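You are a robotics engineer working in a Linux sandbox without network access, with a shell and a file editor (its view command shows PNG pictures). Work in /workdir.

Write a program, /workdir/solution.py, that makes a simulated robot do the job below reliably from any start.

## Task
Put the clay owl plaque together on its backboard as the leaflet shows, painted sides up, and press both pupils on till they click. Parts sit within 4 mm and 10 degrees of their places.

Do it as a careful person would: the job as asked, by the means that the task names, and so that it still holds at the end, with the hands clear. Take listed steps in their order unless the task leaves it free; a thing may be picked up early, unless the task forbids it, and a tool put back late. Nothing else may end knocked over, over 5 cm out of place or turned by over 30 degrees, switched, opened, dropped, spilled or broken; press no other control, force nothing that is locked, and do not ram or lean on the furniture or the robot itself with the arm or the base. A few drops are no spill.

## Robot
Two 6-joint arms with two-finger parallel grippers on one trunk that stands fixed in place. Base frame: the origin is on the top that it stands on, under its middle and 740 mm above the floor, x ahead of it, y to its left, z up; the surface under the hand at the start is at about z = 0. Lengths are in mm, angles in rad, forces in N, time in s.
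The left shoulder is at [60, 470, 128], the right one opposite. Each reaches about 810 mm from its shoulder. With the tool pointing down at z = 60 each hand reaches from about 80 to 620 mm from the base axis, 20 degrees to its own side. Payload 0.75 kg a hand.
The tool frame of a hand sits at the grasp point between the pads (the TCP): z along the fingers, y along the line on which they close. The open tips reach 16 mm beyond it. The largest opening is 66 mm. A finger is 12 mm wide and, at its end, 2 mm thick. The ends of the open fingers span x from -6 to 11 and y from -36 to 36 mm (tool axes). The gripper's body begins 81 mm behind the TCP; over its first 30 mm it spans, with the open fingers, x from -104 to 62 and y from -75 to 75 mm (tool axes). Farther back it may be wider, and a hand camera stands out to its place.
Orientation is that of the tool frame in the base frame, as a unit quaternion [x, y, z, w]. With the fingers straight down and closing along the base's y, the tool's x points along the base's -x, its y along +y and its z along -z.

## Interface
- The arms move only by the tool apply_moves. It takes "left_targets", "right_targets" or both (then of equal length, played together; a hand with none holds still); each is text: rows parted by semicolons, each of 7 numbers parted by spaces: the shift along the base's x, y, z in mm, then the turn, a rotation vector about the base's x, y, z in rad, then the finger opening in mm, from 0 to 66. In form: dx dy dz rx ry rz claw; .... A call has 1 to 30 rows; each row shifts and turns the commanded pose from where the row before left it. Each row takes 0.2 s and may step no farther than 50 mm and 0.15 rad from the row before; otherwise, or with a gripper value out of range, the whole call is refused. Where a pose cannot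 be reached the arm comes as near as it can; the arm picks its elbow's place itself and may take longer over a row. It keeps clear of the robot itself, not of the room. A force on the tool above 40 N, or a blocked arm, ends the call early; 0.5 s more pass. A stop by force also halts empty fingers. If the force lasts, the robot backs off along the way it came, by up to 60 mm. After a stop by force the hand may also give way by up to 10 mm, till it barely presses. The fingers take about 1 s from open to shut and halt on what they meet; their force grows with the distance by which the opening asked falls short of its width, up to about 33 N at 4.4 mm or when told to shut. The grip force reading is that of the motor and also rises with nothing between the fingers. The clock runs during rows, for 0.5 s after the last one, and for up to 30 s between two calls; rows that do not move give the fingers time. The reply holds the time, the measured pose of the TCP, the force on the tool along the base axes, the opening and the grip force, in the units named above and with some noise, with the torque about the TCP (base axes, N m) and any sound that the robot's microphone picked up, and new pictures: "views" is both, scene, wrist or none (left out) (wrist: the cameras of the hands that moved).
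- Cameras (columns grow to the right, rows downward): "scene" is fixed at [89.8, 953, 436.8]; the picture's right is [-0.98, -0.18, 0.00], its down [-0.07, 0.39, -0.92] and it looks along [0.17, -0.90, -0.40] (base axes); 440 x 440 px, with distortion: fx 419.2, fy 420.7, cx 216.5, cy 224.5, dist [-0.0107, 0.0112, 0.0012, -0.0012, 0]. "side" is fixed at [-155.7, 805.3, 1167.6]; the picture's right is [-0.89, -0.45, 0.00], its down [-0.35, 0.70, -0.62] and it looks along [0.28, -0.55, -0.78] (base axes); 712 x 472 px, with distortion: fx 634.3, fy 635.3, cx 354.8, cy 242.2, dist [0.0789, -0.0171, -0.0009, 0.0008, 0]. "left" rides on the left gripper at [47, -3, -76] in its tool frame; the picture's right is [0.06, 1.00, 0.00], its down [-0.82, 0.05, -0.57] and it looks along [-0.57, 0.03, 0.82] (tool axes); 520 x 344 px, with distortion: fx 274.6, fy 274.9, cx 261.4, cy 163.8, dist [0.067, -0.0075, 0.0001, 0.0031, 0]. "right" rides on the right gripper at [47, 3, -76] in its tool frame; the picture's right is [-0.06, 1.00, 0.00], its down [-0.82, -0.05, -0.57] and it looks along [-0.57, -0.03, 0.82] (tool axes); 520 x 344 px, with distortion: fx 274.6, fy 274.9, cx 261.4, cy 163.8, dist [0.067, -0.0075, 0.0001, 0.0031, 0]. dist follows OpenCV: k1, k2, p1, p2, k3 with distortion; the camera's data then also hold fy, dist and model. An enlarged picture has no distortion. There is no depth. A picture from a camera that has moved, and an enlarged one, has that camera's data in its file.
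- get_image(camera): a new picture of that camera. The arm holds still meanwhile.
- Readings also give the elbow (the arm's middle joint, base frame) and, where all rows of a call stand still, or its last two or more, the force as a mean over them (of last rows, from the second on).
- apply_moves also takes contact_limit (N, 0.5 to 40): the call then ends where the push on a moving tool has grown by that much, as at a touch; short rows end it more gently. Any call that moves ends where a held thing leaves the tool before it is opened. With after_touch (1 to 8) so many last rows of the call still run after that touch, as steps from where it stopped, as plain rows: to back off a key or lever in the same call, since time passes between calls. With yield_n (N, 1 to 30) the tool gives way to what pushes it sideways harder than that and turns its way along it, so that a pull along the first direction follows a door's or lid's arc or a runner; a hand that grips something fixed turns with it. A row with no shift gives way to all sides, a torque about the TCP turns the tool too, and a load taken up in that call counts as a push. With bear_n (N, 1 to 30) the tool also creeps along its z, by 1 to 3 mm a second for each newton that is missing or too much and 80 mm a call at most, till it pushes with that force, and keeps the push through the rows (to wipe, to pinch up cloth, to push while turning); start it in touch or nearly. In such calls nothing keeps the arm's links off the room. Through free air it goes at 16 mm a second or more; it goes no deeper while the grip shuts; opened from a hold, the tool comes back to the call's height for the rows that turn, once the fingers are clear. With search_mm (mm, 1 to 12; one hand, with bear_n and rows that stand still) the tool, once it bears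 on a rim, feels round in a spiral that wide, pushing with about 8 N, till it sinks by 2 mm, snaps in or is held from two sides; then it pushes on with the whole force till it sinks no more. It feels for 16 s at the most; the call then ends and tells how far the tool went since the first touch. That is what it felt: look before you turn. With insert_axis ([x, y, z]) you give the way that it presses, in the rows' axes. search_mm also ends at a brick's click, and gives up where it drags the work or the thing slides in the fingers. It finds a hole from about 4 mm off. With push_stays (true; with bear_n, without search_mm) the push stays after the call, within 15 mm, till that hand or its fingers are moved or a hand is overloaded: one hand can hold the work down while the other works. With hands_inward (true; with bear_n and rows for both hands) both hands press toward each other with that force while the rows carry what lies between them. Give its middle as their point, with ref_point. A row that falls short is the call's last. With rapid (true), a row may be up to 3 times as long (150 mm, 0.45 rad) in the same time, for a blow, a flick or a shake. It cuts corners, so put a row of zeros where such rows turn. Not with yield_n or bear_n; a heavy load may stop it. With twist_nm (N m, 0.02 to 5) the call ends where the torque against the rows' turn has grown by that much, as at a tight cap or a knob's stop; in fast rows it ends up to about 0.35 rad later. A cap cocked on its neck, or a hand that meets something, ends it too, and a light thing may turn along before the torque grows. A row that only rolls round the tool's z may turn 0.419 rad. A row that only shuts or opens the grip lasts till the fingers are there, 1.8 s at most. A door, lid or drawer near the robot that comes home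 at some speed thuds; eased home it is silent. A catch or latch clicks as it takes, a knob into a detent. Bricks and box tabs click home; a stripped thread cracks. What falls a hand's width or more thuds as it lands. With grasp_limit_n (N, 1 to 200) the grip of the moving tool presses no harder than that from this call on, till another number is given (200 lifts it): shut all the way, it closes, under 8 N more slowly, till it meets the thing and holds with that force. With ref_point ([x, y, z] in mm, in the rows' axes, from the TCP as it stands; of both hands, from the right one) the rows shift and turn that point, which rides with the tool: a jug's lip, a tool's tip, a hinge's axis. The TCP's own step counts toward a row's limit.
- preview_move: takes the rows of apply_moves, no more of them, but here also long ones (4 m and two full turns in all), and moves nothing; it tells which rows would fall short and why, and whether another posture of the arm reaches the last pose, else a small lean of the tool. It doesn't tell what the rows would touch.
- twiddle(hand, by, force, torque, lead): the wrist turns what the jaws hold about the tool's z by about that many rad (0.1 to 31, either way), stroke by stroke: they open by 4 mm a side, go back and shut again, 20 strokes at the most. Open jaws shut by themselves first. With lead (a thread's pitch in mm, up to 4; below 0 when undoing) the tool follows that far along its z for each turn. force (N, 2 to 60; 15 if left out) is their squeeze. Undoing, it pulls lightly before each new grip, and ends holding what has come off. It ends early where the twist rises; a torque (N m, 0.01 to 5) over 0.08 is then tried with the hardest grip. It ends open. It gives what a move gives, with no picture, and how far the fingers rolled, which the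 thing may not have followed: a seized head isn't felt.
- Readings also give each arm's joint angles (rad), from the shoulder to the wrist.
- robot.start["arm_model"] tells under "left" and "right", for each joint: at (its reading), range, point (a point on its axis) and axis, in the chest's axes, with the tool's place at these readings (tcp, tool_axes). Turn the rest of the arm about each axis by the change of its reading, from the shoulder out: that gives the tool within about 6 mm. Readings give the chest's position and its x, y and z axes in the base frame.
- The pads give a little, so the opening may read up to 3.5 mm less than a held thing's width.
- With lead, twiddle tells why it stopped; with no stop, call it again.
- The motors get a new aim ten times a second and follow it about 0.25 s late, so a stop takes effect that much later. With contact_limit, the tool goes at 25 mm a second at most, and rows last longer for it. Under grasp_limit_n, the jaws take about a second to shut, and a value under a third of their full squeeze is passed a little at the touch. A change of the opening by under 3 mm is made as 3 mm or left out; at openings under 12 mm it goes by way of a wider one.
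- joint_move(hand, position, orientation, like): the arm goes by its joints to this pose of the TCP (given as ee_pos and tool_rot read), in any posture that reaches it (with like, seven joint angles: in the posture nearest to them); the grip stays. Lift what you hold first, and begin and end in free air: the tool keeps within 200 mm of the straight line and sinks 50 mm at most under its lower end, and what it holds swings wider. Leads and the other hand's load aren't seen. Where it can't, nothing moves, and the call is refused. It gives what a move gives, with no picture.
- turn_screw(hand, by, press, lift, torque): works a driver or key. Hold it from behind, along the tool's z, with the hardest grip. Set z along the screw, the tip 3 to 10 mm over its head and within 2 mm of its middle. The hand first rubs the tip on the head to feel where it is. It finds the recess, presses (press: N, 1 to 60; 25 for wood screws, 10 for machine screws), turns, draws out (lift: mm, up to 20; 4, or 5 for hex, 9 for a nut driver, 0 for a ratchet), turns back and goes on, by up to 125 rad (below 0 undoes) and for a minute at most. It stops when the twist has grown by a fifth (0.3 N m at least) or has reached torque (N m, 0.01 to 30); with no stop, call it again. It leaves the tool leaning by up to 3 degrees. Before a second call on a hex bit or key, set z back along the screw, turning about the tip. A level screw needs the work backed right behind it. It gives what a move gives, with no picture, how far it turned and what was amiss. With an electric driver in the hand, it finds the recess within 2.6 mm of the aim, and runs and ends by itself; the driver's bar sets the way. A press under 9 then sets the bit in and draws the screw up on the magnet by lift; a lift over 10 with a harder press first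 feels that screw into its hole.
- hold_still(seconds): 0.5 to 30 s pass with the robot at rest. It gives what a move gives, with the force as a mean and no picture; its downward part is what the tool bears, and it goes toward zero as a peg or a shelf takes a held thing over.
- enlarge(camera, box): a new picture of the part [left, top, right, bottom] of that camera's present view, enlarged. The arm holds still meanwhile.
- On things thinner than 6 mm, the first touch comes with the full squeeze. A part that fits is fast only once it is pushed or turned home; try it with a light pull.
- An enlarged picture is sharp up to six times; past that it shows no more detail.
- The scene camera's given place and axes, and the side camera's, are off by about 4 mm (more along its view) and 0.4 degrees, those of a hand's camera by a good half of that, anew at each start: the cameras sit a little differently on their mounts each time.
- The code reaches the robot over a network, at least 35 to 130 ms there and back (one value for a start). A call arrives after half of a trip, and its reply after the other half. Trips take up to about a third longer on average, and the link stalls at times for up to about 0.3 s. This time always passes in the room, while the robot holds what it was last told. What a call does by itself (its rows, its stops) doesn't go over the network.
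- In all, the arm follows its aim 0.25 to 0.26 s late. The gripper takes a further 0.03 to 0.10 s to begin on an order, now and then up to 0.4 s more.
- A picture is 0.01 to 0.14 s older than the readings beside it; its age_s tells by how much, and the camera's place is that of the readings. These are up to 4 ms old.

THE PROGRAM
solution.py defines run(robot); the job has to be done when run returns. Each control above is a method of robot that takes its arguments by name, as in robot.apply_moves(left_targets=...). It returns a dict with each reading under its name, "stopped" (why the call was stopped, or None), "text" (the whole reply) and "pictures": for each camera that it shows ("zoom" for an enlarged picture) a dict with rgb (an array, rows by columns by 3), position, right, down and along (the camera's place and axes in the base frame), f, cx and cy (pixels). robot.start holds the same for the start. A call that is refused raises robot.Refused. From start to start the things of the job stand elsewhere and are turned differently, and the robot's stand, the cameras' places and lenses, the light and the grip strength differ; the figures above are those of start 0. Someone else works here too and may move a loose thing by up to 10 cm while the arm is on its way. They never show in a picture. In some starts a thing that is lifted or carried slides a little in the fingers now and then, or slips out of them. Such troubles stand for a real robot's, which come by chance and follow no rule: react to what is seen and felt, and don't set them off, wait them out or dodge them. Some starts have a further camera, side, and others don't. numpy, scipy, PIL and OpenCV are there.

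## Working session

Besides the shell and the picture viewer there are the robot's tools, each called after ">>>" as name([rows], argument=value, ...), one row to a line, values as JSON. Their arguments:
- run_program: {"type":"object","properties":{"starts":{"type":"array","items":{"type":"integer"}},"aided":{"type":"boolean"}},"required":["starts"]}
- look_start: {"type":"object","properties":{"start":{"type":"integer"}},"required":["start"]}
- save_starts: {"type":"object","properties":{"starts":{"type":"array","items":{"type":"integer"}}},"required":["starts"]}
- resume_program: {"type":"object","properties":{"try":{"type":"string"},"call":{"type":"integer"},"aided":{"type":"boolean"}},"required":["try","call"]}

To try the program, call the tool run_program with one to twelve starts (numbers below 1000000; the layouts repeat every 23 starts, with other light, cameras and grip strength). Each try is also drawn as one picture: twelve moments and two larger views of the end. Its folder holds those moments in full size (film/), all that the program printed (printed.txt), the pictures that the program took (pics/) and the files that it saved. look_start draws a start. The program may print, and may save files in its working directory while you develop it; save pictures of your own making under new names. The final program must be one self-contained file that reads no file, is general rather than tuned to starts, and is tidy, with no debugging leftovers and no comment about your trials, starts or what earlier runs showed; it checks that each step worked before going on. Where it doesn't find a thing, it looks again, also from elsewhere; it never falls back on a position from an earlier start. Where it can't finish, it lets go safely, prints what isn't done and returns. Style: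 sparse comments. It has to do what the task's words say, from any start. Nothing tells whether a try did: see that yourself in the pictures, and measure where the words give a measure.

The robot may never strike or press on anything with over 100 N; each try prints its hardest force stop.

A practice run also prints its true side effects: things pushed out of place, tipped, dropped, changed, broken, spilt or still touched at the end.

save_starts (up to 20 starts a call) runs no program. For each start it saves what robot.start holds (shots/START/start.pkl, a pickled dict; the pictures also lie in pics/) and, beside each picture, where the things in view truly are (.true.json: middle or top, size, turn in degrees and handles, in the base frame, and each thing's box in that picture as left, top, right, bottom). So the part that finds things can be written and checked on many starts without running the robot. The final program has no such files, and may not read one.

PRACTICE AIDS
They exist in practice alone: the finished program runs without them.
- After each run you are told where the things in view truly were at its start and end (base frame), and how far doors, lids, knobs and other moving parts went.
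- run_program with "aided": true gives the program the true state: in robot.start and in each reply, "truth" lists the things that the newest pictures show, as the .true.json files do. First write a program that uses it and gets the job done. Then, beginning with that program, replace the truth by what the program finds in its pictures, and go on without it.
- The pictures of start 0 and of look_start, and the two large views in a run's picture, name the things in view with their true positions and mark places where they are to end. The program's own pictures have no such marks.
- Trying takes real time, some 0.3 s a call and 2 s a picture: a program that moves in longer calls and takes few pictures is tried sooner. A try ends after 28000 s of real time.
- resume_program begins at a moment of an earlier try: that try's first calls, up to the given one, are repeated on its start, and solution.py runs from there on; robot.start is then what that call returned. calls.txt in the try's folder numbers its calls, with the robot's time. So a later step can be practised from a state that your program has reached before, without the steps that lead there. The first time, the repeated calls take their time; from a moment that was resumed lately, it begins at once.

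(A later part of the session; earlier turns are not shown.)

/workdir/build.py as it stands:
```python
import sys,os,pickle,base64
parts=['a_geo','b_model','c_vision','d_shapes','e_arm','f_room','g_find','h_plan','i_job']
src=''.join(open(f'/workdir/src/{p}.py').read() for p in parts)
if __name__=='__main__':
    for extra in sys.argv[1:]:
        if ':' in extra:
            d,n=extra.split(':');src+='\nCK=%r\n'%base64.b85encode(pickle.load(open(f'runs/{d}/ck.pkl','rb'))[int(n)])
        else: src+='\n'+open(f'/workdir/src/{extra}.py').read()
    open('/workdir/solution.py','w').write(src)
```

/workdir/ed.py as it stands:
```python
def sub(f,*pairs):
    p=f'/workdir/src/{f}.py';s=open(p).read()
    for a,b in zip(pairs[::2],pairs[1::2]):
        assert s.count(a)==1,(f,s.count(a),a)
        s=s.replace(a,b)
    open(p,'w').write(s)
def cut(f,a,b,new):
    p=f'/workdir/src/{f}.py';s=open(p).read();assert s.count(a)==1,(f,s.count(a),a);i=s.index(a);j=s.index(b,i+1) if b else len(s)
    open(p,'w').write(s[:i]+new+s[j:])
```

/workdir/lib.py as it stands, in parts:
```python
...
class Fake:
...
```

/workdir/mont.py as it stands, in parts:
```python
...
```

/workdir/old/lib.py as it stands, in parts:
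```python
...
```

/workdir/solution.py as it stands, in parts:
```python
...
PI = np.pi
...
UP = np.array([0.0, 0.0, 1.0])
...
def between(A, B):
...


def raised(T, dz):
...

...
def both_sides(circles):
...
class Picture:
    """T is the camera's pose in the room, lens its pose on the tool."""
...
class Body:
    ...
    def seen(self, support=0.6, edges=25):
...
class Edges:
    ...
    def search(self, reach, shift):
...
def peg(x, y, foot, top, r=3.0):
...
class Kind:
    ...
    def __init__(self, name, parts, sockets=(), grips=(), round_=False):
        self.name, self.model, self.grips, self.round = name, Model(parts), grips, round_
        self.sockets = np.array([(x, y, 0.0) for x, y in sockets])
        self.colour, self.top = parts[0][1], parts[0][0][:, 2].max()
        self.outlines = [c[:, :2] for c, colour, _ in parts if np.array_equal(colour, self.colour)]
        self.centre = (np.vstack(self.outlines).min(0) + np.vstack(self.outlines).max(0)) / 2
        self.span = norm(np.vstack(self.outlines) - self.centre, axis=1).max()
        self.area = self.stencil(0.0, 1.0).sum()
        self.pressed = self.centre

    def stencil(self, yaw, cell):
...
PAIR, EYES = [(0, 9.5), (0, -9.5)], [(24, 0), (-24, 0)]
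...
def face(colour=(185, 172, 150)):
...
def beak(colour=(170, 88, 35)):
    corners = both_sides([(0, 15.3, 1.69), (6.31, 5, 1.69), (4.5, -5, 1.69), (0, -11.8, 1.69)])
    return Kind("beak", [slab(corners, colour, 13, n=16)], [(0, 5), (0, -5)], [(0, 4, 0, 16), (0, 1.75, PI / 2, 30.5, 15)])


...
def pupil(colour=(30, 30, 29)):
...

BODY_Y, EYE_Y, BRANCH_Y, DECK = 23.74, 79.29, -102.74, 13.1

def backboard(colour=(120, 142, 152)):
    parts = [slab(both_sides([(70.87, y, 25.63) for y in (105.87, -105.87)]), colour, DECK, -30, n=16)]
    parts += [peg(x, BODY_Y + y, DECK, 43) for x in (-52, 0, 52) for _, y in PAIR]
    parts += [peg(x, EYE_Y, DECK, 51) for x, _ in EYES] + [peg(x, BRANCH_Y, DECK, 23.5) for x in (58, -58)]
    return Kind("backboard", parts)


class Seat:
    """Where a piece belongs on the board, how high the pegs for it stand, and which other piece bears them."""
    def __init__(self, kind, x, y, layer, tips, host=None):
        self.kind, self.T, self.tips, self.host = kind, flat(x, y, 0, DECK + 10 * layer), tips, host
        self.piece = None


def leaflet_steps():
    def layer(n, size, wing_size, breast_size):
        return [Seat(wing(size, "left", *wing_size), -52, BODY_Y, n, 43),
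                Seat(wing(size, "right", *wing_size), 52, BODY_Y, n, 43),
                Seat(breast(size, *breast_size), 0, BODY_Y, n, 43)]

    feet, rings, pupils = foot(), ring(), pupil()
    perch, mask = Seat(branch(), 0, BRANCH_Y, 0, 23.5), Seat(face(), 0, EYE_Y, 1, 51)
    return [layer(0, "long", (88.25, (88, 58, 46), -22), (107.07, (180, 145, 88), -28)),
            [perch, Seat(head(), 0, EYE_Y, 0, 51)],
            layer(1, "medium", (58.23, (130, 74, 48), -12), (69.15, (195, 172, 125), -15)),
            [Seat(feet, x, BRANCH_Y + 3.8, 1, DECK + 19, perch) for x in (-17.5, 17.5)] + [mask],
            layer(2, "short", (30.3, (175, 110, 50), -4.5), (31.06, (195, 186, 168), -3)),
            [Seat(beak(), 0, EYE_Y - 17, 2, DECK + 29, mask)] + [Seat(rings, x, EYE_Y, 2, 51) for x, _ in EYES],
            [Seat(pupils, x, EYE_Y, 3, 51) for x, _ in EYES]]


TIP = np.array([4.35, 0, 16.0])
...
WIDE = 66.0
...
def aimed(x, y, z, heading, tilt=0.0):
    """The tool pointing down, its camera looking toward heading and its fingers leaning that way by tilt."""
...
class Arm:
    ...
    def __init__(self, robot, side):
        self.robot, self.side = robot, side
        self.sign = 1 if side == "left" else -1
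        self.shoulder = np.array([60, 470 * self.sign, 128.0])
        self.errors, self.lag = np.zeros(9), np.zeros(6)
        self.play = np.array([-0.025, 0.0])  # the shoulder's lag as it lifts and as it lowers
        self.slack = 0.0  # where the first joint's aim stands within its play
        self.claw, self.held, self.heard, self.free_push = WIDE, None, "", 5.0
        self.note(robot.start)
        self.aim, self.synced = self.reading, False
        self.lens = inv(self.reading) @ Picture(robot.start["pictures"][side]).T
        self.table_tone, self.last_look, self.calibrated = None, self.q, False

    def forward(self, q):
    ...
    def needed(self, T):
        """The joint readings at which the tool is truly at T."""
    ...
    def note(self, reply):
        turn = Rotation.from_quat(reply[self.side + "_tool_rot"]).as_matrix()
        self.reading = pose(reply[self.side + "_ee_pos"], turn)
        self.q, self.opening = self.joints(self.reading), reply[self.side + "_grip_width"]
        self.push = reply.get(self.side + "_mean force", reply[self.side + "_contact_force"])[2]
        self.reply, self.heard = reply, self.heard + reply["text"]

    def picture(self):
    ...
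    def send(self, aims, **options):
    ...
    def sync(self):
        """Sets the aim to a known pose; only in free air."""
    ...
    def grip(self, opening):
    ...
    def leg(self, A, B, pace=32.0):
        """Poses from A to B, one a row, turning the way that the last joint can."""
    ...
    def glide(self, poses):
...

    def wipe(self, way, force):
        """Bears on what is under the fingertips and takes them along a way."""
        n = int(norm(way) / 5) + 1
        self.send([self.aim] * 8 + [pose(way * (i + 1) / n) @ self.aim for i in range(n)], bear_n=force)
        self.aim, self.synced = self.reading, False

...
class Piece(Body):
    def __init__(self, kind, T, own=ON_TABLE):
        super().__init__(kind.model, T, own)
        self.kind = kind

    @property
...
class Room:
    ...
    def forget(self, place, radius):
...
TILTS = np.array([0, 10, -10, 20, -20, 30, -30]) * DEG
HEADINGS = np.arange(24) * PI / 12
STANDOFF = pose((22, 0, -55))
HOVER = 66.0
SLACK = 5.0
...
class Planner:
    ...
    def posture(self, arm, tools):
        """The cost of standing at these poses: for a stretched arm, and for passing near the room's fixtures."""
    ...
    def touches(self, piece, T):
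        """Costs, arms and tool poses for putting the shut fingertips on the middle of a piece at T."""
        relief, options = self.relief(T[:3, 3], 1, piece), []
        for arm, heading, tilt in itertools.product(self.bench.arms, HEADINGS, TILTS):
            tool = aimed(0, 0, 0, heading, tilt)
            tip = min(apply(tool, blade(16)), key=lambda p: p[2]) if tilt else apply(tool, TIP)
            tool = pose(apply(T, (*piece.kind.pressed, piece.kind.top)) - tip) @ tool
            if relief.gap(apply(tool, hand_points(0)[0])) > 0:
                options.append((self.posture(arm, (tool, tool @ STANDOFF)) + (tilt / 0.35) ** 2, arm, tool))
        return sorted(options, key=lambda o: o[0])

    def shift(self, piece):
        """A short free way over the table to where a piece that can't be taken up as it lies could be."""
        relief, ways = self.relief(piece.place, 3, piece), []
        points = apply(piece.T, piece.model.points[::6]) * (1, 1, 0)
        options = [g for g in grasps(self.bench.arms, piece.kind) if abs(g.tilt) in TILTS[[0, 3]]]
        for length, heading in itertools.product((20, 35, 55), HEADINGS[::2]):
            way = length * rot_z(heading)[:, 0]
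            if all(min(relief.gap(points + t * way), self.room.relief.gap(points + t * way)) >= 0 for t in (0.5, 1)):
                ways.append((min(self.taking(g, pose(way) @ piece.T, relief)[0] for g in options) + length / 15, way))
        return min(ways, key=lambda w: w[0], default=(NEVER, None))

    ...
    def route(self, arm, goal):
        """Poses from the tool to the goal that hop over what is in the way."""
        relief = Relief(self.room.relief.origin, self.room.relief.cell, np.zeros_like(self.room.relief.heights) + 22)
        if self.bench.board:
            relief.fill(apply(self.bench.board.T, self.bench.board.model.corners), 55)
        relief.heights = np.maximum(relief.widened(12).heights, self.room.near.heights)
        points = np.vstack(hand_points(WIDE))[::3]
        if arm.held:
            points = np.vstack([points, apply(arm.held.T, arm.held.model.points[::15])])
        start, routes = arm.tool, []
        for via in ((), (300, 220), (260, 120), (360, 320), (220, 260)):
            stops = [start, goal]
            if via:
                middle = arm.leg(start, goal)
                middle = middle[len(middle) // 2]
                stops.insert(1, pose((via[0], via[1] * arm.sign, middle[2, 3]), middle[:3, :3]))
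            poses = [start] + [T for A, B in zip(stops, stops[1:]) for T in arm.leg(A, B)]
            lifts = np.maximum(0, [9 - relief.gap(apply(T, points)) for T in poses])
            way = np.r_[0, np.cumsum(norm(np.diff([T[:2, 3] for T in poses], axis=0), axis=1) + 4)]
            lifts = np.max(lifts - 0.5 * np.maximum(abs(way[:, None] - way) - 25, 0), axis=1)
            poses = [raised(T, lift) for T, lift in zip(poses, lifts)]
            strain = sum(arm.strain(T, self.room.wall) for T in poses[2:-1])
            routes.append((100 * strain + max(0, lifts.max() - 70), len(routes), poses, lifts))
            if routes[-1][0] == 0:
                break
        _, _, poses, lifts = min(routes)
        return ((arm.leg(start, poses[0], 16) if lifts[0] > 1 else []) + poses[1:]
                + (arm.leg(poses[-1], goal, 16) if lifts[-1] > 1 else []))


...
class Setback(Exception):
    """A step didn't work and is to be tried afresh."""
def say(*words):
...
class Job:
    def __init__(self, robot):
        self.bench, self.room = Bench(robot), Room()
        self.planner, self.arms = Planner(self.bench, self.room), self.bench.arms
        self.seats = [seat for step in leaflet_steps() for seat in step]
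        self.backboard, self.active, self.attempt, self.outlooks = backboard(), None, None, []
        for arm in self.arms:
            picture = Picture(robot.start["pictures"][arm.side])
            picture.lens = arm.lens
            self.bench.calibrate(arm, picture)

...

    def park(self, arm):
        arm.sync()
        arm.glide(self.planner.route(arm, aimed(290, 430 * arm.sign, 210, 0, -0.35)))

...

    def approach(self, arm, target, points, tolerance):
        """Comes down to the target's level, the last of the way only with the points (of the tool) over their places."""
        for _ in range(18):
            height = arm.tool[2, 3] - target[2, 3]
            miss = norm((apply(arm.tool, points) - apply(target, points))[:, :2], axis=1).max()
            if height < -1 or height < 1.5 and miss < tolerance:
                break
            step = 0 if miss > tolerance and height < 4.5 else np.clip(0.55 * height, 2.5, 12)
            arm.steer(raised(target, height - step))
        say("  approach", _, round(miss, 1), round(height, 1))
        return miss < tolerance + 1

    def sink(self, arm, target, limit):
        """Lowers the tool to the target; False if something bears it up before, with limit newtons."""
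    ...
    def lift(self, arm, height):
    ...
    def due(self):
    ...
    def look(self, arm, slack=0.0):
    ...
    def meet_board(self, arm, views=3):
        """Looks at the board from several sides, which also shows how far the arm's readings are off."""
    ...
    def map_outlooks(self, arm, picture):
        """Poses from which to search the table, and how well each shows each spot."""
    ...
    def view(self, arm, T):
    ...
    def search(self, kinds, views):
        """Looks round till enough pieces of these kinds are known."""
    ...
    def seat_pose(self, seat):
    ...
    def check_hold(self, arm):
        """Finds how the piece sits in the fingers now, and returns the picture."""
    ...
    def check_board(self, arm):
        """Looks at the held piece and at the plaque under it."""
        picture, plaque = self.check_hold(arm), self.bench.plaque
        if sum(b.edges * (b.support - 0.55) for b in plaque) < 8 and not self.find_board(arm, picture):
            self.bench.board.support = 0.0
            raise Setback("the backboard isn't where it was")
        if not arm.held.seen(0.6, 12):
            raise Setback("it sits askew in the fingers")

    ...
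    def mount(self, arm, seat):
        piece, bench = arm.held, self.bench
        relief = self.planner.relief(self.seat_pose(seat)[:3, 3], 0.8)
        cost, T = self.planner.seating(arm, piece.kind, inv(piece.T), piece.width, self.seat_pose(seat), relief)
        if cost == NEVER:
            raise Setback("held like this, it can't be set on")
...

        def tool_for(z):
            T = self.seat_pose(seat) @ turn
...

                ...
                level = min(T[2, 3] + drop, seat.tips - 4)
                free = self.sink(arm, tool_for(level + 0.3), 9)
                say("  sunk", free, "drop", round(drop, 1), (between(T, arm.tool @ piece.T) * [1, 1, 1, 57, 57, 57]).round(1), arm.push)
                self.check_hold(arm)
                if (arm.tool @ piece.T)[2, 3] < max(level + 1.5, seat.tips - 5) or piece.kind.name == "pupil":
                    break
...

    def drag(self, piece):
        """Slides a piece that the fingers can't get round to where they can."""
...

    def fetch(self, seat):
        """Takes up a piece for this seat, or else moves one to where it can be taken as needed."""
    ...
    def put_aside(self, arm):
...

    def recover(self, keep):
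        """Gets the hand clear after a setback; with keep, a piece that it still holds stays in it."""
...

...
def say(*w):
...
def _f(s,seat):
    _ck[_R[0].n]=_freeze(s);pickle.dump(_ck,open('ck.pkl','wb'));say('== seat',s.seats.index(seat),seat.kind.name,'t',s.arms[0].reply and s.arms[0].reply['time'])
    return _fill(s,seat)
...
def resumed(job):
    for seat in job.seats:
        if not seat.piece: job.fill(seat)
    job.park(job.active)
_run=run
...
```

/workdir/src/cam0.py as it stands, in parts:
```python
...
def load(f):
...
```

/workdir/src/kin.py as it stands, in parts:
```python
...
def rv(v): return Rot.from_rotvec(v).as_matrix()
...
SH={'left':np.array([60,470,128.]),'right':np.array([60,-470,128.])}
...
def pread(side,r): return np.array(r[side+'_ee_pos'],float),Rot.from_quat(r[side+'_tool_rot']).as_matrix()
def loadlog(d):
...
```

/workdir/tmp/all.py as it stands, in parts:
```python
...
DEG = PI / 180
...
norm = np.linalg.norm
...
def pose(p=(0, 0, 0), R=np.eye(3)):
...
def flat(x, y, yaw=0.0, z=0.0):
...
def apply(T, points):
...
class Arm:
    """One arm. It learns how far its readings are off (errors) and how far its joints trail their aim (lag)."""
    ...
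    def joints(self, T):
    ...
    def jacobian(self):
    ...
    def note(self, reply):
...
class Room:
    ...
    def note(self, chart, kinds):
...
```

View /workdir/start0/pics/000_side.png

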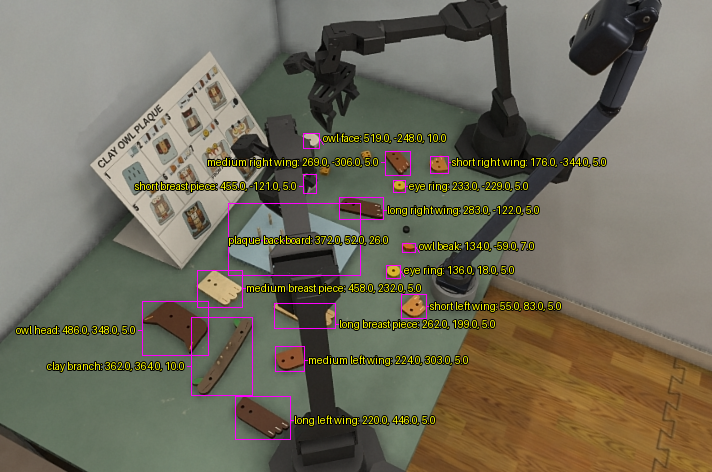

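```bash
cd /workdir && ls runs/019_start11 runs/019_start11/film | head -40; tail -50 runs/019_start11/say.txt; cat runs/017_start11/say.txt | cut -c1-200 | tail -90
```

```text
runs/019_start11:
calls.txt
ck.pkl
film
film.png
log.pkl
looks.pkl
pics
printed.txt
say.txt
solution.py

runs/019_start11/film:
00_869s.png
01_869s.png
02_915s.png
03_915s.png
04_964s.png
05_964s.png
06_1016s.png
07_1016s.png
08_1072s.png
09_1072s.png
10_1072s.png
11_1072s.png
53 pupil 0.4 right tilt 10 open 37.0 
56   look r [('backboard', 228, 0.0), ('head', 88, 0.0), ('face', 94, 0.0), ('beak', 38, 0.0), ('eye ring', 53, 0.0), ('eye ring', 30, 0.0), ('pupil', 34, 0.0)]
58   look r [('backboard', 228, 0.0), ('head', 88, 0.0), ('face', 94, 0.0), ('beak', 38, 0.0), ('eye ring', 53, 0.0), ('eye ring', 30, 0.0), ('pupil', 34, 0.0)]
65   approach 7 0.4 0.3
70   gripped 15.9 of 17 miss [-0.7 -0.   0.6]
72   look r [('backboard', 228, 0.0), ('head', 88, 0.0), ('face', 94, 0.0), ('beak', 38, 0.0), ('eye ring', 53, 0.0), ('eye ring', 30, 0.0), ('pupil', 34, 0.0)]
72   hold [-0.1 -0.2 -0.   0.3  1.   0. ] 44 1.0
74   lost sight of medium breast piece 0
74   look r [('backboard', 228, 0.0), ('head', 88, 0.0), ('face', 94, 0.0), ('beak', 38, 0.0), ('eye ring', 53, 0.0), ('eye ring', 30, 0.0), ('pupil', 34, 0.0)]
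74   hold [-0.   0.   0.  -0.4 -0.1 -0. ] 43 1.0
74   SETBACK the backboard isn't where it was
79   board [320. -40.] 0.98 [-0.  -0.  -0.3  1.5  0.6  0.1 -1.4 -1.9 -1.4]
81   board [320. -39.] 0.97 [-0.1 -0.  -0.3  1.4  0.6  0.  -0.9 -2.3 -1.8]
84   look r [('eye ring', 66, 0.73)]
84   hold [-0.1 -0.1  0.2 -0.2  0.4  0. ] 40 0.88
86   look r [('eye ring', 62, 0.69)]
86   hold [ 0.1  0.  -0.  -0.   0.6 -0.2] 40 0.95
87   approach 1 0.8 -1.6
89   sunk True drop 0.0 [ 0.5 -0.1  0.9 -0.5 -0.   0.4] 7.61
90   look r [('head', 111, 0.75), ('eye ring', 44, 0.48)]
90   hold [ 0.1  0.   0.2 -0.1  1.4  0. ] 41 0.98
94   look r [('eye ring', 62, 0.74)]
94   seated [ 0.7  0.8  1.2 -0.2  0.3  0.2] 55 1.0
98   approach 2 1.0 0.6
99   look r [('eye ring', 50, 0.64)]
102   dome [0.2 0.  0.3] [1.57, 0.59, 11.11] 8.1 []
103   dome [0.3 0.1 0.1] [11.54, 16.0, 17.81] 8.1 []
104   dome [0.3 0.2 0. ] [11.02, 14.69, 19.84] 8.1 []
105   dome [0.3 0.2 0. ] [9.6, 13.81, 21.61] 8.1 []
106   dome [ 0.4  0.2 -0.1] [8.57, 11.78, 23.82] 8.1 []
107   dome [ 0.3  0.1 -0. ] [8.42, 11.57, 24.67] 8.1 []
108   dome [ 0.4  0.3 -0.1] [6.97, 9.93, 27.07] 8.1 []
109   dome [ 0.5  0.8 -1.1] [4.14, 6.74, 26.54] 8.1 ['heard: snap']
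110   dome [ 1.5  2.1 -0.8] [15.65, 21.6, 7.52] 8.1 []
111   dome [ 1.2  1.7 -0.2] [17.59, 24.6, 6.45] 8.1 []
112   dome [ 1.2  1.7 -0.3] [17.22, 24.42, 7.39] 8.1 []
113   dome [ 0.8  1.3 -0.1] [17.23, 24.47, 8.08] 8.1 []
114   dome [ 0.7  1.2 -0.1] [17.12, 25.01, 6.18] 8.1 []
115   dome [ 0.   0.4 -0.2] [17.33, 24.94, 6.55] 8.1 []
116   dome [-0.2  0.  -0.2] [16.73, 24.63, 7.8] 8.1 []
117   dome [-0.3  0.  -0.2] [15.12, 22.18, 9.51] 8.1 []
118   dome [-0.2  0.  -0.2] [9.74, 14.06, 8.71] 8.1 []
119   dome [-0.2  0.  -0.3] [12.12, 17.62, 13.27] 8.1 []
120   dome [-0.2 -0.1 -0.3] [13.22, 18.19, 13.72] 8.1 []
121   dome [-0.2 -0.1 -0.3] [9.88, 12.98, 16.44] 8.1 []
122   dome [-0.1 -0.  -0.3] [8.11, 11.98, 18.55] 8.1 []
123   dome [ 0.   0.1 -0.3] [6.35, 10.05, 20.46] 8.1 []
124   bear [  6.1   7.8 -11.3] [3.06, 5.43, 26.98] 8.5 []
128   look r [('backboard', 177, 0.0), ('head', 121, 0.0), ('face', 114, 0.0), ('beak', 37, 0.0), ('eye ring', 40, 0.0), ('eye ring', 50, 0.0), ('pupil', 32, 0.0), ('pupil', 32, 0.0)]
128 now [0.6 0.6 1.2] [ 0.5  1.2 11.7]
493   hold [-0.  -0.   0.   0.6  0.  -0.2] 97 0.92
498   approach 5 0.4 0.9
501   sunk False drop 0.0 [ 2.3  1.4 16.8  0.7 -0.6 -0. ] 16.73
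502   look r [('face', 118, 0.0), ('beak', 0, 0.0)]
502   hold [-0.2  0.  -0.1 -0.  -0.3 -0.4] 97 0.93
505   look r [('face', 110, 0.0), ('beak', 0, 0.0)]
505   hold [ 0.  -0.1 -0.   0.5  0.3  0.3] 95 0.93
508   approach 3 0.6 -0.3
513   sunk True drop 0.3 [-0.7 -0.2  0.8 -0.2 -0.4  0. ] 5.53
514   look r [('face', 168, 0.5), ('beak', 0, 0.0)]
514   hold [-0.  -0.  -0.  -0.3 -3.   0.5] 70 0.97
518   look r [('face', 143, 0.64), ('beak', 0, 0.0)]
518   seated [-0.4  0.2  0.2  0.2 -0.2  0. ] 78 0.85
518 == seat 16 eye ring t 208.7
518 eye ring 0.4 right tilt 10 open 50.0 
520   look r []
522   look r []
525   approach 3 1.7 -1.5
529   gripped 28.1 of 29.8 miss [1.8 1.2 0.7]
531   look r []
531   hold [-0.4 -0.1  0.4 -0.3 -1.4  0.1] 106 0.95
533   look r []
533   hold [ 0.2  0.  -0.1 -0.2  3.7  0.3] 102 0.98
535   look r []
535   hold [ 0.1  0.  -0.1 -0.2  0.   0.1] 100 1.0
539   approach 4 1.9 -1.2
542   look r []
542   hold [-0.   0.   0.  -0.1  0.1  0.1] 103 0.94
547   approach 5 0.4 -2.8
552   sunk True drop 0.0 [ 0.6  0.4  0.6  0.1 -0.3  0.1] 7.65
553   look r [('head', 114, 0.72), ('face', 125, 0.74), ('beak', 61, 0.74), ('eye ring', 97, 0.6)]
553   hold [-0.   0.1 -0.1 -1.5 -1.   0.7] 71 0.99
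557   look r []
557   seated [-0.  -0.1 -0.6  0.  -0.4  0.1] 81 0.8
557 == seat 17 pupil t 208.7
557 pupil 0.0 right tilt 0 open 37.0 
559   look r []
561   look r []
566   approach 5 2.3 -1.8
572   gripped 15.6 of 17 miss [-1.5 -0.6  1.5]
574   look r []
574   hold [-0.2 -0.1  0.7 -0.3  0.   0.1] 41 0.98
576   look r []
576   hold [-0.  -0.   0.1 -0.5  0.1  0.1] 39 1.0
578   look r [('eye ring', 49, 0.76)]
578   hold [-0.1 -0.   0.3  0.6 -0.2 -0.1] 36 0.97
580   approach 2 0.4 1.0
586   sunk False drop 0.0 [ 0.7  0.5  1.   0.4 -0.4 -0.1] 15.67
587   look r [('eye ring', 50, 0.64)]
587   hold [ 0.2  0.  -0.4 -0.   0.8  0. ] 32 0.94
588    press 44.4 18.28 15.6
589    press 44.4 19.89 15.6
590    press 44.0 21.37 15.6
591    press 42.9 22.26 15.6
592    press 42.9 23.8 15.6
593    press 42.9 26.41 15.6
594    press 42.9 27.17 15.6
595    press 43.0 29.18 15.6
596    press 43.2 28.75 15.6
597    press 43.2 33.52 15.6
602   look r []
602   seated [ 0.6  0.2  0.7 -0.3  0.3 -0.1] 55 0.93
602 == seat 18 pupil t 208.7
602 pupil 0.4 right tilt 10 open 37.0 
604   look r []
606   look r [('backboard', 41, 0.66)]
611   approach 5 2.2 -2.6
615   gripped 15.9 of 17 miss [0.2 0.5 0.8]
617   look r []
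617   hold [-0.2 -0.2  0.5  0.2  0.9 -0.1] 39 1.0
619   look r [('eye ring', 71, 0.77), ('eye ring', 59, 0.58)]
619   hold [ 0.   0.  -0.   0.1  0.4 -0.2] 35 1.0
621   look r [('beak', 39, 0.77), ('eye ring', 72, 0.79), ('eye ring', 55, 0.51)]
621   hold [ 0.   0.   0.  -0.2  0.2  0.1] 38 1.0
626   approach 5 0.7 0.3
630   sunk False drop 0.0 [ 0.6  0.6  0.9  0.1 -0.1  0.5] 8.86
631   look r [('face', 145, 0.79), ('beak', 59, 0.71), ('eye ring', 73, 0.73), ('eye ring', 55, 0.0)]
631   hold [ 0.1  0.  -0.3 -0.2  0.3  0.3] 37 1.0
632    press 44.2 9.42 15.9
633    press 44.2 12.46 15.9
634    press 44.1 14.55 15.9
635    press 43.7 18.37 15.9
636    press 43.4 19.33 15.9
637    press 42.9 20.58 15.9
638    press 42.9 21.57 15.9
639    press 42.8 24.11 15.9
640    press 42.8 26.8 15.9
641    press 42.7 28.73 15.6
646   look r [('eye ring', 66, 0.64)]
646   seated [0.4 0.6 0.9 0.1 0.5 0.2] 53 1.0
```

```bash
cd /workdir && cat src/kin.py | head -40; cat > t10.py <<'E'
from lib import *
from kin import pread,rv,SH
import kin
for d in ('runs/019_start11','runs/018_start11','runs/017_start11'):
    L=loadlog(d);st=pickle.load(open('shots/11/start.pkl','rb'));A={s:Arm(Fake(st),s) for s in SH}
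    cmd={};rows_=[]
    for n,name,kw,r,t in L[1:]:
        if name=='joint_move': cmd[kw['hand']]=np.array(kw['position']),Rotation.from_quat(kw['orientation']).as_matrix()
        if name!='apply_moves': continue
        for s in SH:
            if s+'_targets' in kw:
                if s not in cmd: cmd[s]=pread(s,L[n-1][3])
                p,R=cmd[s]
                for row in kw[s+'_targets'].split(';'):
                    v=np.array(row.split(),float);p=p+v[:3];R=rv(v[3:6])@R
                if r['stopped'] or 'bear_n' in kw: del cmd[s];continue
                cmd[s]=p,R;a=A[s];a.note(r)
                lag=a.joints(pose(p,R))-a.q;J=a.jacobian()
                F=np.array(r.get(s+'_mean force',r[s+'_contact_force']));M=np.array(r[s+'_ft_torque'])*1000
                rows_.append((n,s=='right',*lag,*(J.T@np.r_[F,M]/1000),*F))
    X=np.array(rows_)
    if '019' in d:
        np.set_printoptions(precision=3)
        for x in X[(X[:,0]>100)&(X[:,0]<112)]: print(int(x[0]),x[2:8],x[8:14].round(2))
    for j in range(6):
        m=X[:,1]==1;k,b=np.polyfit(X[m,2+j],X[m,8+j],1);print(d,j,round(k,1),round(b,2),np.corrcoef(X[m,2+j],X[m,8+j])[0,1].round(2),X[m,8+j].std().round(2))
E
python3 t10.py
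```

```text
import numpy as np
from scipy.spatial.transform import Rotation as Rot
UPPER, BEND, FORE, WRIST = 305.9, 0.1974, 300.0, 199.7
def rv(v): return Rot.from_rotvec(v).as_matrix()
def lg(R): return Rot.from_matrix(R).as_rotvec()
def rz(a):
    c,s=np.cos(a),np.sin(a); return np.array([[c,-s,0],[s,c,0],[0,0,1.]])
def ry(a):
    c,s=np.cos(a),np.sin(a); return np.array([[c,0,s],[0,1.,0],[-s,0,c]])
SH={'left':np.array([60,470,128.]),'right':np.array([60,-470,128.])}
def fk(side,q):
    A=rz(q[0]); F=A@ry(q[1]+q[2]); R=F@rz(q[3])@ry(q[4])@rz(q[5])
    return SH[side]+UPPER*(A@ry(q[1]+BEND))[:,2]+FORE*F[:,2]+WRIST*R[:,2],R
def ik(side,p,R):
    w=p-WRIST*R[:,2]-SH[side]; d=np.linalg.norm(w); az=np.arctan2(w[1],w[0])
    lean=np.arctan2(np.hypot(w[0],w[1]),w[2])
    a=lean-np.arccos(np.clip((UPPER**2+d*d-FORE**2)/(2*UPPER*d),-1,1))
    b=lean+np.arccos(np.clip((FORE**2+d*d-UPPER**2)/(2*FORE*d),-1,1))
    M=(rz(az)@ry(b)).T@R
    return np.array([az,a-BEND,b-a+BEND,np.arctan2(M[1,2],M[0,2]),np.arccos(np.clip(M[2,2],-1,1)),np.arctan2(M[2,1],-M[2,0])])
def jac(side,q):
    p,R=fk(side,q);J=np.zeros((6,6))
    for j in range(6):
        e=np.zeros(6);e[j]=1e-5;p2,R2=fk(side,q+e);J[:3,j]=(p2-p)/1e-5;J[3:,j]=lg(R2@R.T)/1e-5
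    return J
def qread(side,r):
    q=np.array(r[side+'_joint angles'])[[0,1,3,4,5,6]]
    return q*(np.array([-1,1,1,-1,1,-1]) if side=='left' else 1)
def pread(side,r): return np.array(r[side+'_ee_pos'],float),Rot.from_quat(r[side+'_tool_rot']).as_matrix()
def loadlog(d):
    import pickle
    out=[]
    with open(d+'/log.pkl','rb') as f:
        while True:
            try: out.append(pickle.load(f))
            except Exception: break
    return out
101 [-0.    -0.004 -0.003  0.002 -0.005 -0.003] [-0.24 -5.84 -3.98 -0.12 -1.05 -0.03]
102 [ 0.    -0.007  0.012  0.002 -0.017 -0.003] [-0.48 -6.1  -3.18 -0.17  0.12 -0.07]
103 [ 0.     0.003  0.003  0.002 -0.01  -0.003] [  0.08 -10.77  -8.38  -0.13  -3.34  -0.04]
104 [-0.     0.003  0.012  0.003 -0.018 -0.003] [ -0.1  -11.85  -8.74  -0.07  -3.05  -0.06]
105 [ 0.     0.013  0.003  0.002 -0.012 -0.001] [  0.26 -12.72  -9.01  -0.1   -2.71  -0.07]
106 [-0.     0.017  0.004  0.002 -0.013 -0.003] [  0.01 -13.82  -9.25  -0.16  -2.23  -0.03]
107 [ 0.     0.028 -0.006  0.002 -0.006 -0.002] [  0.01 -14.32  -9.57  -0.12  -2.25  -0.02]
108 [ 0.     0.029  0.001  0.001 -0.011 -0.002] [  0.14 -15.54  -9.85  -0.09  -1.79  -0.04]
109 [-0.001  0.031  0.004  0.002 -0.012 -0.002] [  0.37 -15.07  -8.96  -0.01  -1.02  -0.03]
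110 [ 0.    -0.044  0.01  -0.    -0.008 -0.002] [ 0.11 -5.41 -7.14 -0.08 -4.92 -0.08]
111 [ 0.    -0.044  0.016 -0.001 -0.011 -0.002] [ 0.11 -5.02 -7.65 -0.06 -5.68  0.04]
runs/019_start11 0 7.2 -0.0 0.22 0.34
runs/019_start11 1 -61.1 -2.92 -0.4 5.36
runs/019_start11 2 -56.7 -1.44 -0.34 5.03
runs/019_start11 3 -1.2 0.01 -0.26 0.14
runs/019_start11 4 3.7 -0.42 0.04 2.76
runs/019_start11 5 0.4 -0.0 0.25 0.03
runs/018_start11 0 3.7 0.09 0.1 0.34
runs/018_start11 1 -132.8 0.51 -0.68 5.38
runs/018_start11 2 -28.9 -2.45 -0.18 4.58
runs/018_start11 3 -1.2 -0.02 -0.15 0.22
runs/018_start11 4 -4.6 -0.77 -0.06 2.18
runs/018_start11 5 -0.1 -0.01 -0.06 0.03
runs/017_start11 0 -31.9 0.12 -0.3 0.41
runs/017_start11 1 -109.0 -3.79 -0.62 3.7
runs/017_start11 2 -144.1 0.32 -0.47 3.82
runs/017_start11 3 0.4 -0.01 0.02 0.17
runs/017_start11 4 18.0 0.15 0.09 2.12
runs/017_start11 5 -0.8 0.0 -0.17 0.03
```

```bash
cd /workdir && cat > t11.py <<'E'
from lib import *
L=loadlog('runs/019_start11')
print({k:v for k,v in L[109][3].items() if k not in('text',)})
import collections
for d in sorted(glob.glob('runs/01*')):
    try: L=loadlog(d)
    except Exception: continue
    for n,name,kw,r,t in L:
        for l in r['text'].splitlines():
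            if 'heard' in l or r['stopped'] and 'stop' in l.lower()[:20]: print(d,n,l[:200])
for n in range(12):
    for f in glob.glob(f'shots/{n}/pics/*.true.json'):
        o=[o for o in json.load(open(f))['things'] if 'backboard' in o['name']]
        if o: o=o[0];break
    T=flat(*o['centre'][:2],o['yaw']*DEG)
    print(n,o['centre'],o['yaw'],[[round(norm(apply(T,(x,79.3,0))[:2]-(60,s*470))) for s in(1,-1)] for x in(24,-24)])
E
python3 t11.py; python3 tr.py runs/017_start11 60 72; sed -n 1,200p runs/017_start11/say.txt | awk '$1>=55 && $1<=80' | cut -c1-160
```

```text
{'stopped': None, 'time': 1040.1, 'left_ee_pos': [290.7, 427.6, 216.0], 'left_tool_rot': [0.001, 0.986, -0.012, -0.164], 'left_contact_force': [3.9, 0.1, -1.1], 'left_mean force': [3.99, -0.68, -0.36], 'left_ft_torque': [0.02, 0.03, 0.03], 'left_grip_width': 66.0, 'left_grasp_force': 0.0, 'left_joint angles': [0.127, -0.199, 0.0, 1.866, 0.066, 1.799, 0.129], 'left_elbow': [59.0, 470.1, 434.0], 'right_ee_pos': [399.9, -3.9, 70.9], 'right_tool_rot': [-0.403, 0.915, -0.01, 0.02], 'right_contact_force': [2.6, 3.9, 25.3], 'right_mean force': [4.14, 6.74, 26.54], 'right_ft_torque': [-0.51, 0.47, 0.01], 'right_grip_width': 8.1, 'right_grasp_force': 0.5, 'right_joint angles': [0.953, 0.901, 0.0, 0.66, -0.037, 1.559, 0.124], 'right_elbow': [218.0, -248.1, 268.1], "right joints allow a turn about the tool's z of": [2.793, -3.142], 'chest position': [-0.1, 0.0, 128.2], 'chest axes': [[1.0, 0.0, 0.0003], [0.0, 1.0, 0.0], [-0.0003, 0.0, 1.0]], 'heard': 'snap', 'stops so far': '1, the hardest at 40 N', 'pictures': {}}
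runs/011_start1 25 stops so far: 1, the hardest at 48 N
runs/011_start1 25 stopped in row 2 (left hand): the force on the tool passed its limit at 48 N (the readings are from after the stop); the commanded pose is now the measured one
runs/016_start3 26 stops so far: 1
runs/016_start3 26 stopped in row 19 (right hand): the arm was blocked (upper arm on something outside); the commanded pose is now the measured one
runs/017_start11 68 stops so far: 1, the hardest at 40 N
runs/017_start11 68 stopped in row 1 (left hand): the force on the tool passed its limit at 40 N (the readings are from after the stop); the commanded pose is now the measured one
runs/019_start11 43 heard: snap
runs/019_start11 109 heard: snap
0 [372.0, 52.0, 26.0] -90.0 [[590, 633], [555, 672]]
1 [335.0, -10.0, 26.0] -90.0 [[616, 562], [577, 600]]
2 [340.0, -53.0, 26.0] -89.0 [[654, 534], [614, 570]]
3 [399.0, 44.0, 26.0] -95.0 [[618, 638], [586, 677]]
4 [340.0, 41.0, 26.0] 90.0 [[452, 571], [495, 527]]
5 [330.0, -49.0, 26.0] -88.0 [[644, 531], [603, 567]]
6 [327.0, 28.0, 26.0] -91.0 [[581, 586], [544, 625]]
7 [285.0, -60.0, 26.0] -90.0 [[632, 492], [590, 530]]
8 [335.0, -60.0, 26.0] -90.0 [[658, 524], [618, 560]]
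9 [336.0, 45.0, 26.0] -88.0 [[571, 609], [533, 647]]
10 [345.0, -13.0, 26.0] -95.0 [[628, 559], [593, 599]]
11 [307.0, -56.0, 26.0] -88.0 [[638, 511], [596, 548]]
60 l 6   dcmd [  2.3  -1.5  33.2] d [ -3.5   1.0   8.2] z 24.9 lag [  7.0  -1.4  29.9] F [ -7.5   2.4  -8.9] 57.3 
61 l 1 P dcmd [  0.0   0.0   0.0] d [  0.2  -0.1   0.4] z 25.3 lag [  6.8  -1.3  29.5] F [ -6.4   2.3  -8.6] 57.3 
62 l 22   dcmd [-154.7 -372.4  41.2] d [-148.6 -370.4  57.8] z 83.1 lag [  0.7  -3.3  12.9] F [-19.3  27.2  -5.5] 57.3 
63 l 1 P dcmd [  0.0   0.0   0.0] d [  0.0  -0.2   0.4] z 83.5 lag [  0.7  -3.1  12.5] F [-20.4  28.8  -6.1] 57.3 
64 l 4   dcmd [ -0.9  -3.2  -5.4] d [ -0.1  -2.6  -5.3] z 78.2 lag [ -0.1  -3.7  12.4] F [-19.6  28.4  -5.7] 57.3 
65 l 1 P dcmd [  0.0   0.0   0.0] d [  0.0  -0.1   0.1] z 78.3 lag [ -0.1  -3.6  12.3] F [-18.7  27.3  -5.4] 57.3 
66 l 3   dcmd [ -0.1  -1.2  12.1] d [  0.2  -3.0  -0.6] z 77.7 lag [ -0.4  -1.8  25.0] F [ 11.3 -14.6   2.0] 57.3 
67 l 3   dcmd [ -0.4   2.7  -4.5] d [ -1.9   2.9 -14.4] z 63.3 lag [  1.1  -2.1  34.9] F [ 21.6 -30.0   1.2] 57.3 
68 l 3   dcmd [ -0.8   2.4 -35.2] d [  0.3   0.3  -0.3] z 63.0 lag [  0.0   0.0   0.0] F [  8.6 -11.7   2.9] 57.3 stopped in row 1 (left hand): the force on the tool passed its limit at 40 N (the readings are from after the stop); the commanded pose is now the measured one
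69 l 1   dcmd [  0.0   0.0   0.0] d [ -0.1   0.0  -0.2] z 62.8 lag [  0.1   0.0   0.2] F [  8.0 -11.5   2.6] 57.3 
70 l 8   dcmd [ -0.2  -1.2  47.3] d [  0.3  -1.9  48.3] z 111.1 lag [ -0.4   0.7  -0.8] F [-17.2  25.0  -8.3] 57.3 
72 l 5   dcmd [  0.9   0.4 -18.2] d [ -0.1   0.3 -28.3] z 82.8 lag [  1.1  -0.6  26.3] F [ 16.5 -24.1   3.0] 57.3 
59   gripped 57.3 of 58.2 miss [-0.2  0.5  1.1]
61   look l []
61   hold [-0.2  0.3 -0.1  0.3  0.  -0.5] 235 0.99
63   look l []
63   hold [-0.1 -0.   0.1  0.  -0.1  0. ] 232 0.94
65   look l []
65   hold [ 0. -0.  0.  0.  0.  0.] 235 0.94
67   approach 2 1.1 -6.2
68   SETBACK stopped in row 1 (left hand): the force on the tool passed its limit at 40 N (the readings are from after the stop); the commanded pose is now the 
73   look l []
73   hold [ 0.  0.  0.  0.  0. -0.] 235 0.93
75   look l []
75   hold [-0. -0. -0.  0.  0.  0.] 236 0.94
76   approach 1 1.0 -4.6
```

```bash
cd /workdir && cp -r src old/src_0101_1130 && cat > tmp/e1.py <<'E'
from ed import *
sub('d_shapes',
"both_sides([(0, 15.3, 1.69), (6.31, 5, 1.69), (4.5, -5, 1.69), (0, -11.8, 1.69)])","both_sides([(0, 13.55, 1.69), (6.31, 3.25, 1.69), (4.5, -6.75, 1.69), (0, -13.55, 1.69)])",
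"[(0, 4, 0, 16), (0, 1.75, PI / 2, 30.5, 15)]","[(0, 2.3, 0, 16), (0, 0, PI / 2, 30.5, 15)]",
"BODY_Y, EYE_Y, BRANCH_Y, DECK = 23.74, 79.29, -102.74, 13.1","BODY_Y, EYE_Y, BRANCH_Y = 23.74, 79.29, -102.74\nDECK, BODY_PEGS, EYE_PEGS, BRANCH_PEGS = 14.0, 44.0, 52.0, 24.4",
"DECK, 43) for x in","DECK, BODY_PEGS) for x in",
"DECK, 51) for x, _ in EYES] + [peg(x, BRANCH_Y, DECK, 23.5) for x in (58, -58)]","DECK, EYE_PEGS) for x, _ in EYES]\n    parts += [peg(x, BRANCH_Y, DECK, BRANCH_PEGS) for x in (58, -58)]",
"-52, BODY_Y, n, 43)","-52, BODY_Y, n, BODY_PEGS)",", 52, BODY_Y, n, 43)",", 52, BODY_Y, n, BODY_PEGS)","0, BODY_Y, n, 43)","0, BODY_Y, n, BODY_PEGS)",
"BRANCH_Y, 0, 23.5), Seat(face(), 0, EYE_Y, 1, 51)","BRANCH_Y, 0, BRANCH_PEGS), Seat(face(), 0, EYE_Y, 1, EYE_PEGS)",
"EYE_Y, 0, 51)","EYE_Y, 0, EYE_PEGS)",
"DECK + 29, mask)] + [Seat(rings, x, EYE_Y, 2, 51) for x, _ in EYES],","DECK + 29, mask)]\n            + [Seat(rings, x, EYE_Y, 2, EYE_PEGS) for x, _ in EYES],",
"EYE_Y, 3, 51)","EYE_Y, 3, EYE_PEGS)",
"        self.pressed = self.centre\n","",
"        self.piece = None\n","        self.piece, self.snaps = None, kind.name == \"pupil\"\n\n    @property\n    def done(self):\n        return bool(self.piece) and (self.piece.clicked or not self.snaps)\n")
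sub('f_room',"        self.kind = kind\n","        self.kind, self.clicked, self.tries = kind, False, 0\n")
sub('e_arm',
'self.claw, self.held, self.heard, self.free_push = WIDE, None, "", 5.0','self.claw, self.held, self.free_push, self.clicks, self.parked = WIDE, None, 5.0, 0, False',
'        self.reply, self.heard = reply, self.heard + reply["text"]\n','        self.clicks += any(sound in str(reply.get("heard")) for sound in ("snap", "click"))\n        self.reply = reply\n',
"    def wipe(self","""    def bear(self, depth):
        \"\"\"Sets the aim deeper such that the soft joints push straight down.\"\"\"
        levers = self.jacobian()[2]
        self.send([self.forward(self.joints(self.aim) - depth * levers / (levers @ levers))] * 3)

    def wipe(self""")
sub('h_plan',"HOVER = 66.0","HOVER = 67.0","corners), 55)","corners), 56)","(*piece.kind.pressed, piece.kind.top)","(*piece.kind.centre, piece.kind.top)",
"    def shift(self","""    def pressing(self, pupil):
        \"\"\"The arm and tool pose for putting the fingertips on a pupil's dome.\"\"\"
        options = []
        for arm, heading, tilt in itertools.product(self.bench.arms, HEADINGS, TILTS[:5]):
            tool = aimed(0, 0, 0, heading, tilt)
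            tool = pose(apply(pupil.T, (0, 0, 4)) - apply(tool, TIP + 8 * UP)) @ tool
            change = 1 if arm.parked else 0.2 * abs(arm.needed(tool)[5] - arm.q[5])
            options.append((self.posture(arm, (tool, tool @ STANDOFF)) + (tilt / 0.17) ** 2 + change, arm, tool))
        return min(options, key=lambda o: o[0])[1:]

    def shift(self""")
cut('i_job',"    def park(self","    def approach(","""    def travel(self, arm, goal):
        self.active, arm.parked = arm, False
        arm.sync()
        arm.glide(self.planner.route(arm, goal))

    def park(self, arms):
        for arm in arms:
            if not arm.parked:
                self.travel(arm, aimed(290, 430 * arm.sign, 210, 0, -0.35))
                arm.parked = True

    def go(self, arm, goal):
        self.park(other for other in self.arms if other is not arm)
        self.travel(arm, goal)

""")
sub('i_job',"self.backboard, self.active, self.attempt, self.outlooks = backboard(), None, None, []","self.backboard, self.active, self.attempt, self.outlooks = backboard(), self.arms[0], None, []",
"""        piece, bench = arm.held, self.bench
        relief = self.planner.relief(self.seat_pose(seat)[:3, 3], 0.8)
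""","""        piece, bench = arm.held, self.bench
        piece.tries += 1
        relief = self.planner.relief(self.seat_pose(seat)[:3, 3], 0.8)
""",
"""                free = self.sink(arm, tool_for(level + 0.3), 9)
""","""                clicks = arm.clicks
                free = self.sink(arm, tool_for(level + 0.3), 9)
                piece.clicked = arm.clicks > clicks
""",
""" or piece.kind.name == "pupil":""",":",
"    def drag(self","""    def press(self, pupil):
        \"\"\"Pushes on a pupil with the fingertips a little apart, harder and harder, till it clicks.\"\"\"
        arm, tool = self.planner.pressing(pupil)
        before, arm.claw, self.attempt = pupil.T[:3, 3], WIDE, (arm, tool)
        self.go(arm, tool @ STANDOFF)
        self.check_board(arm)
        arm.grip(7)
        arm.glide(arm.leg(arm.tool, raised(pose(pupil.T[:3, 3] - before) @ tool, 14), 16))
        self.check_board(arm)
        tool = pose(pupil.T[:3, 3] - before) @ tool
        if not self.approach(arm, raised(tool, 3), TIP[None], 0.8):
            raise Setback("the hand won't settle over it")
        clicks = arm.clicks
        try:
            self.sink(arm, raised(tool, -3), 4)
            for _ in range(25):
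                say("  dome", between(tool, arm.tool)[:3].round(1), arm.reply[arm.side + "_mean force"], arm.opening)
                if arm.clicks > clicks or norm(between(tool, arm.tool)[:3]) > 5:
                    break
                arm.bear(3)
        finally:
            pupil.clicked = arm.clicks > clicks
        self.lift(arm, 30)
        if not pupil.clicked:
            raise Setback("it hasn't clicked")

    def drag(self""",
"""        picture, plaque = self.check_hold(arm), self.bench.plaque
""","""        picture, plaque = self.check_hold(arm) if arm.held else self.look(arm, 10), self.bench.plaque
""",
"        if not arm.held.seen(0.6, 12):","        if arm.held and not arm.held.seen(0.6, 12):",
'"""Looks at the held piece and at the plaque under it."""','"""Looks at the plaque, and at the piece held over it."""')
cut('i_job',"    def recover(self",None,'''    def recover(self):
        """Gets the hand clear after a setback; a piece that has failed twice to go on is put aside."""
        arm, board = self.active, self.bench.board
        arm.send([arm.aim])
        if arm.held and arm.opening < arm.held.width - 8:
            self.room.forget(arm.tool[:2, 3], 140)
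            say("  dropped", arm.held.kind.name, arm.tool[:3, 3].round())
            arm.held = None
        if not arm.held:
            arm.grip(max(arm.opening + 6, arm.claw))
        self.lift(arm, np.clip(100 - arm.tool[2, 3], 0, 45))
        if board and board.support == 0 and board.edges:
            self.meet_board(next(a for a in (arm, *self.arms) if not a.held), 2)
        if arm.held and arm.held.tries % 2 == 0:
            self.put_aside(arm)

    def insist(self, what, step, done, tries):
        """Repeats a step till something is done."""
        trouble, reason = False, "it took too many attempts"
        for _ in range(tries):
            try:
                if trouble:
                    self.recover()
                    trouble = False
                if not done():
                    step()
                if done():
                    return
            except (Setback, Halted) as error:
                say("  SETBACK", error)
                self.planner.failed += [self.attempt] if self.attempt else []
                trouble, reason, self.attempt = True, error, None
        raise Setback(f"{what}: {reason}")

    def survey(self):
        for arm in self.arms:
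            if not any(o[0] is arm for o in self.outlooks):
                self.meet_board(arm)
                self.map_outlooks(arm, arm.picture())
        self.view(self.arms[1], aimed(330, -320, 230, -PI / 2, -0.3))
        self.search(self.due(), 30)
        self.surveyed = True

    def advance(self, seat):
        holder = next((arm for arm in self.arms if arm.held), None)
        if seat.piece:
            self.press(seat.piece)
        elif holder:
            self.mount(holder, seat)
        else:
            self.fetch(seat)

    def fill(self, seat):
        self.insist(seat.kind.name, lambda: self.advance(seat), lambda: seat.done, 18)

    def assemble(self):
        self.insist("the first look round", self.survey, lambda: self.surveyed, 6)
        for seat in self.seats:
            self.fill(seat)

    def withdraw(self):
        for arm in self.arms:
            if arm.held:
                self.put_aside(arm)
        self.park(self.arms)


def run(robot):
    job = Job(robot)
    try:
        job.assemble()
    except Setback as error:
        print("Stopped at", error)
    job.insist("clearing the hands", job.withdraw, lambda: all(a.parked and not a.held for a in job.arms), 5)
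    left = [seat.kind.name for seat in job.seats if not seat.done]
    print("Not done: " + ", ".join(left) if left else "The owl is put together and both pupils have clicked.")
''')
sub('i_job',"        for arm in self.arms:\n            picture = Picture(robot.start","        self.surveyed = False\n        for arm in self.arms:\n            picture = Picture(robot.start")
sub('dev',"""        if not seat.piece: job.fill(seat)
    job.park(job.active)""","""        if not seat.done: job.fill(seat)
    job.park(job.arms)""","'t',s.arms[0].reply and s.arms[0].reply['time']","'t',s.active.reply and s.active.reply['time']")
E
PYTHONPATH=. python3 tmp/e1.py && python3 build.py dev && python3 -c "import solution" && grep -n "heard" solution.py
```

```text
674:        self.clicks += any(sound in str(reply.get("heard")) for sound in ("snap", "click"))
```

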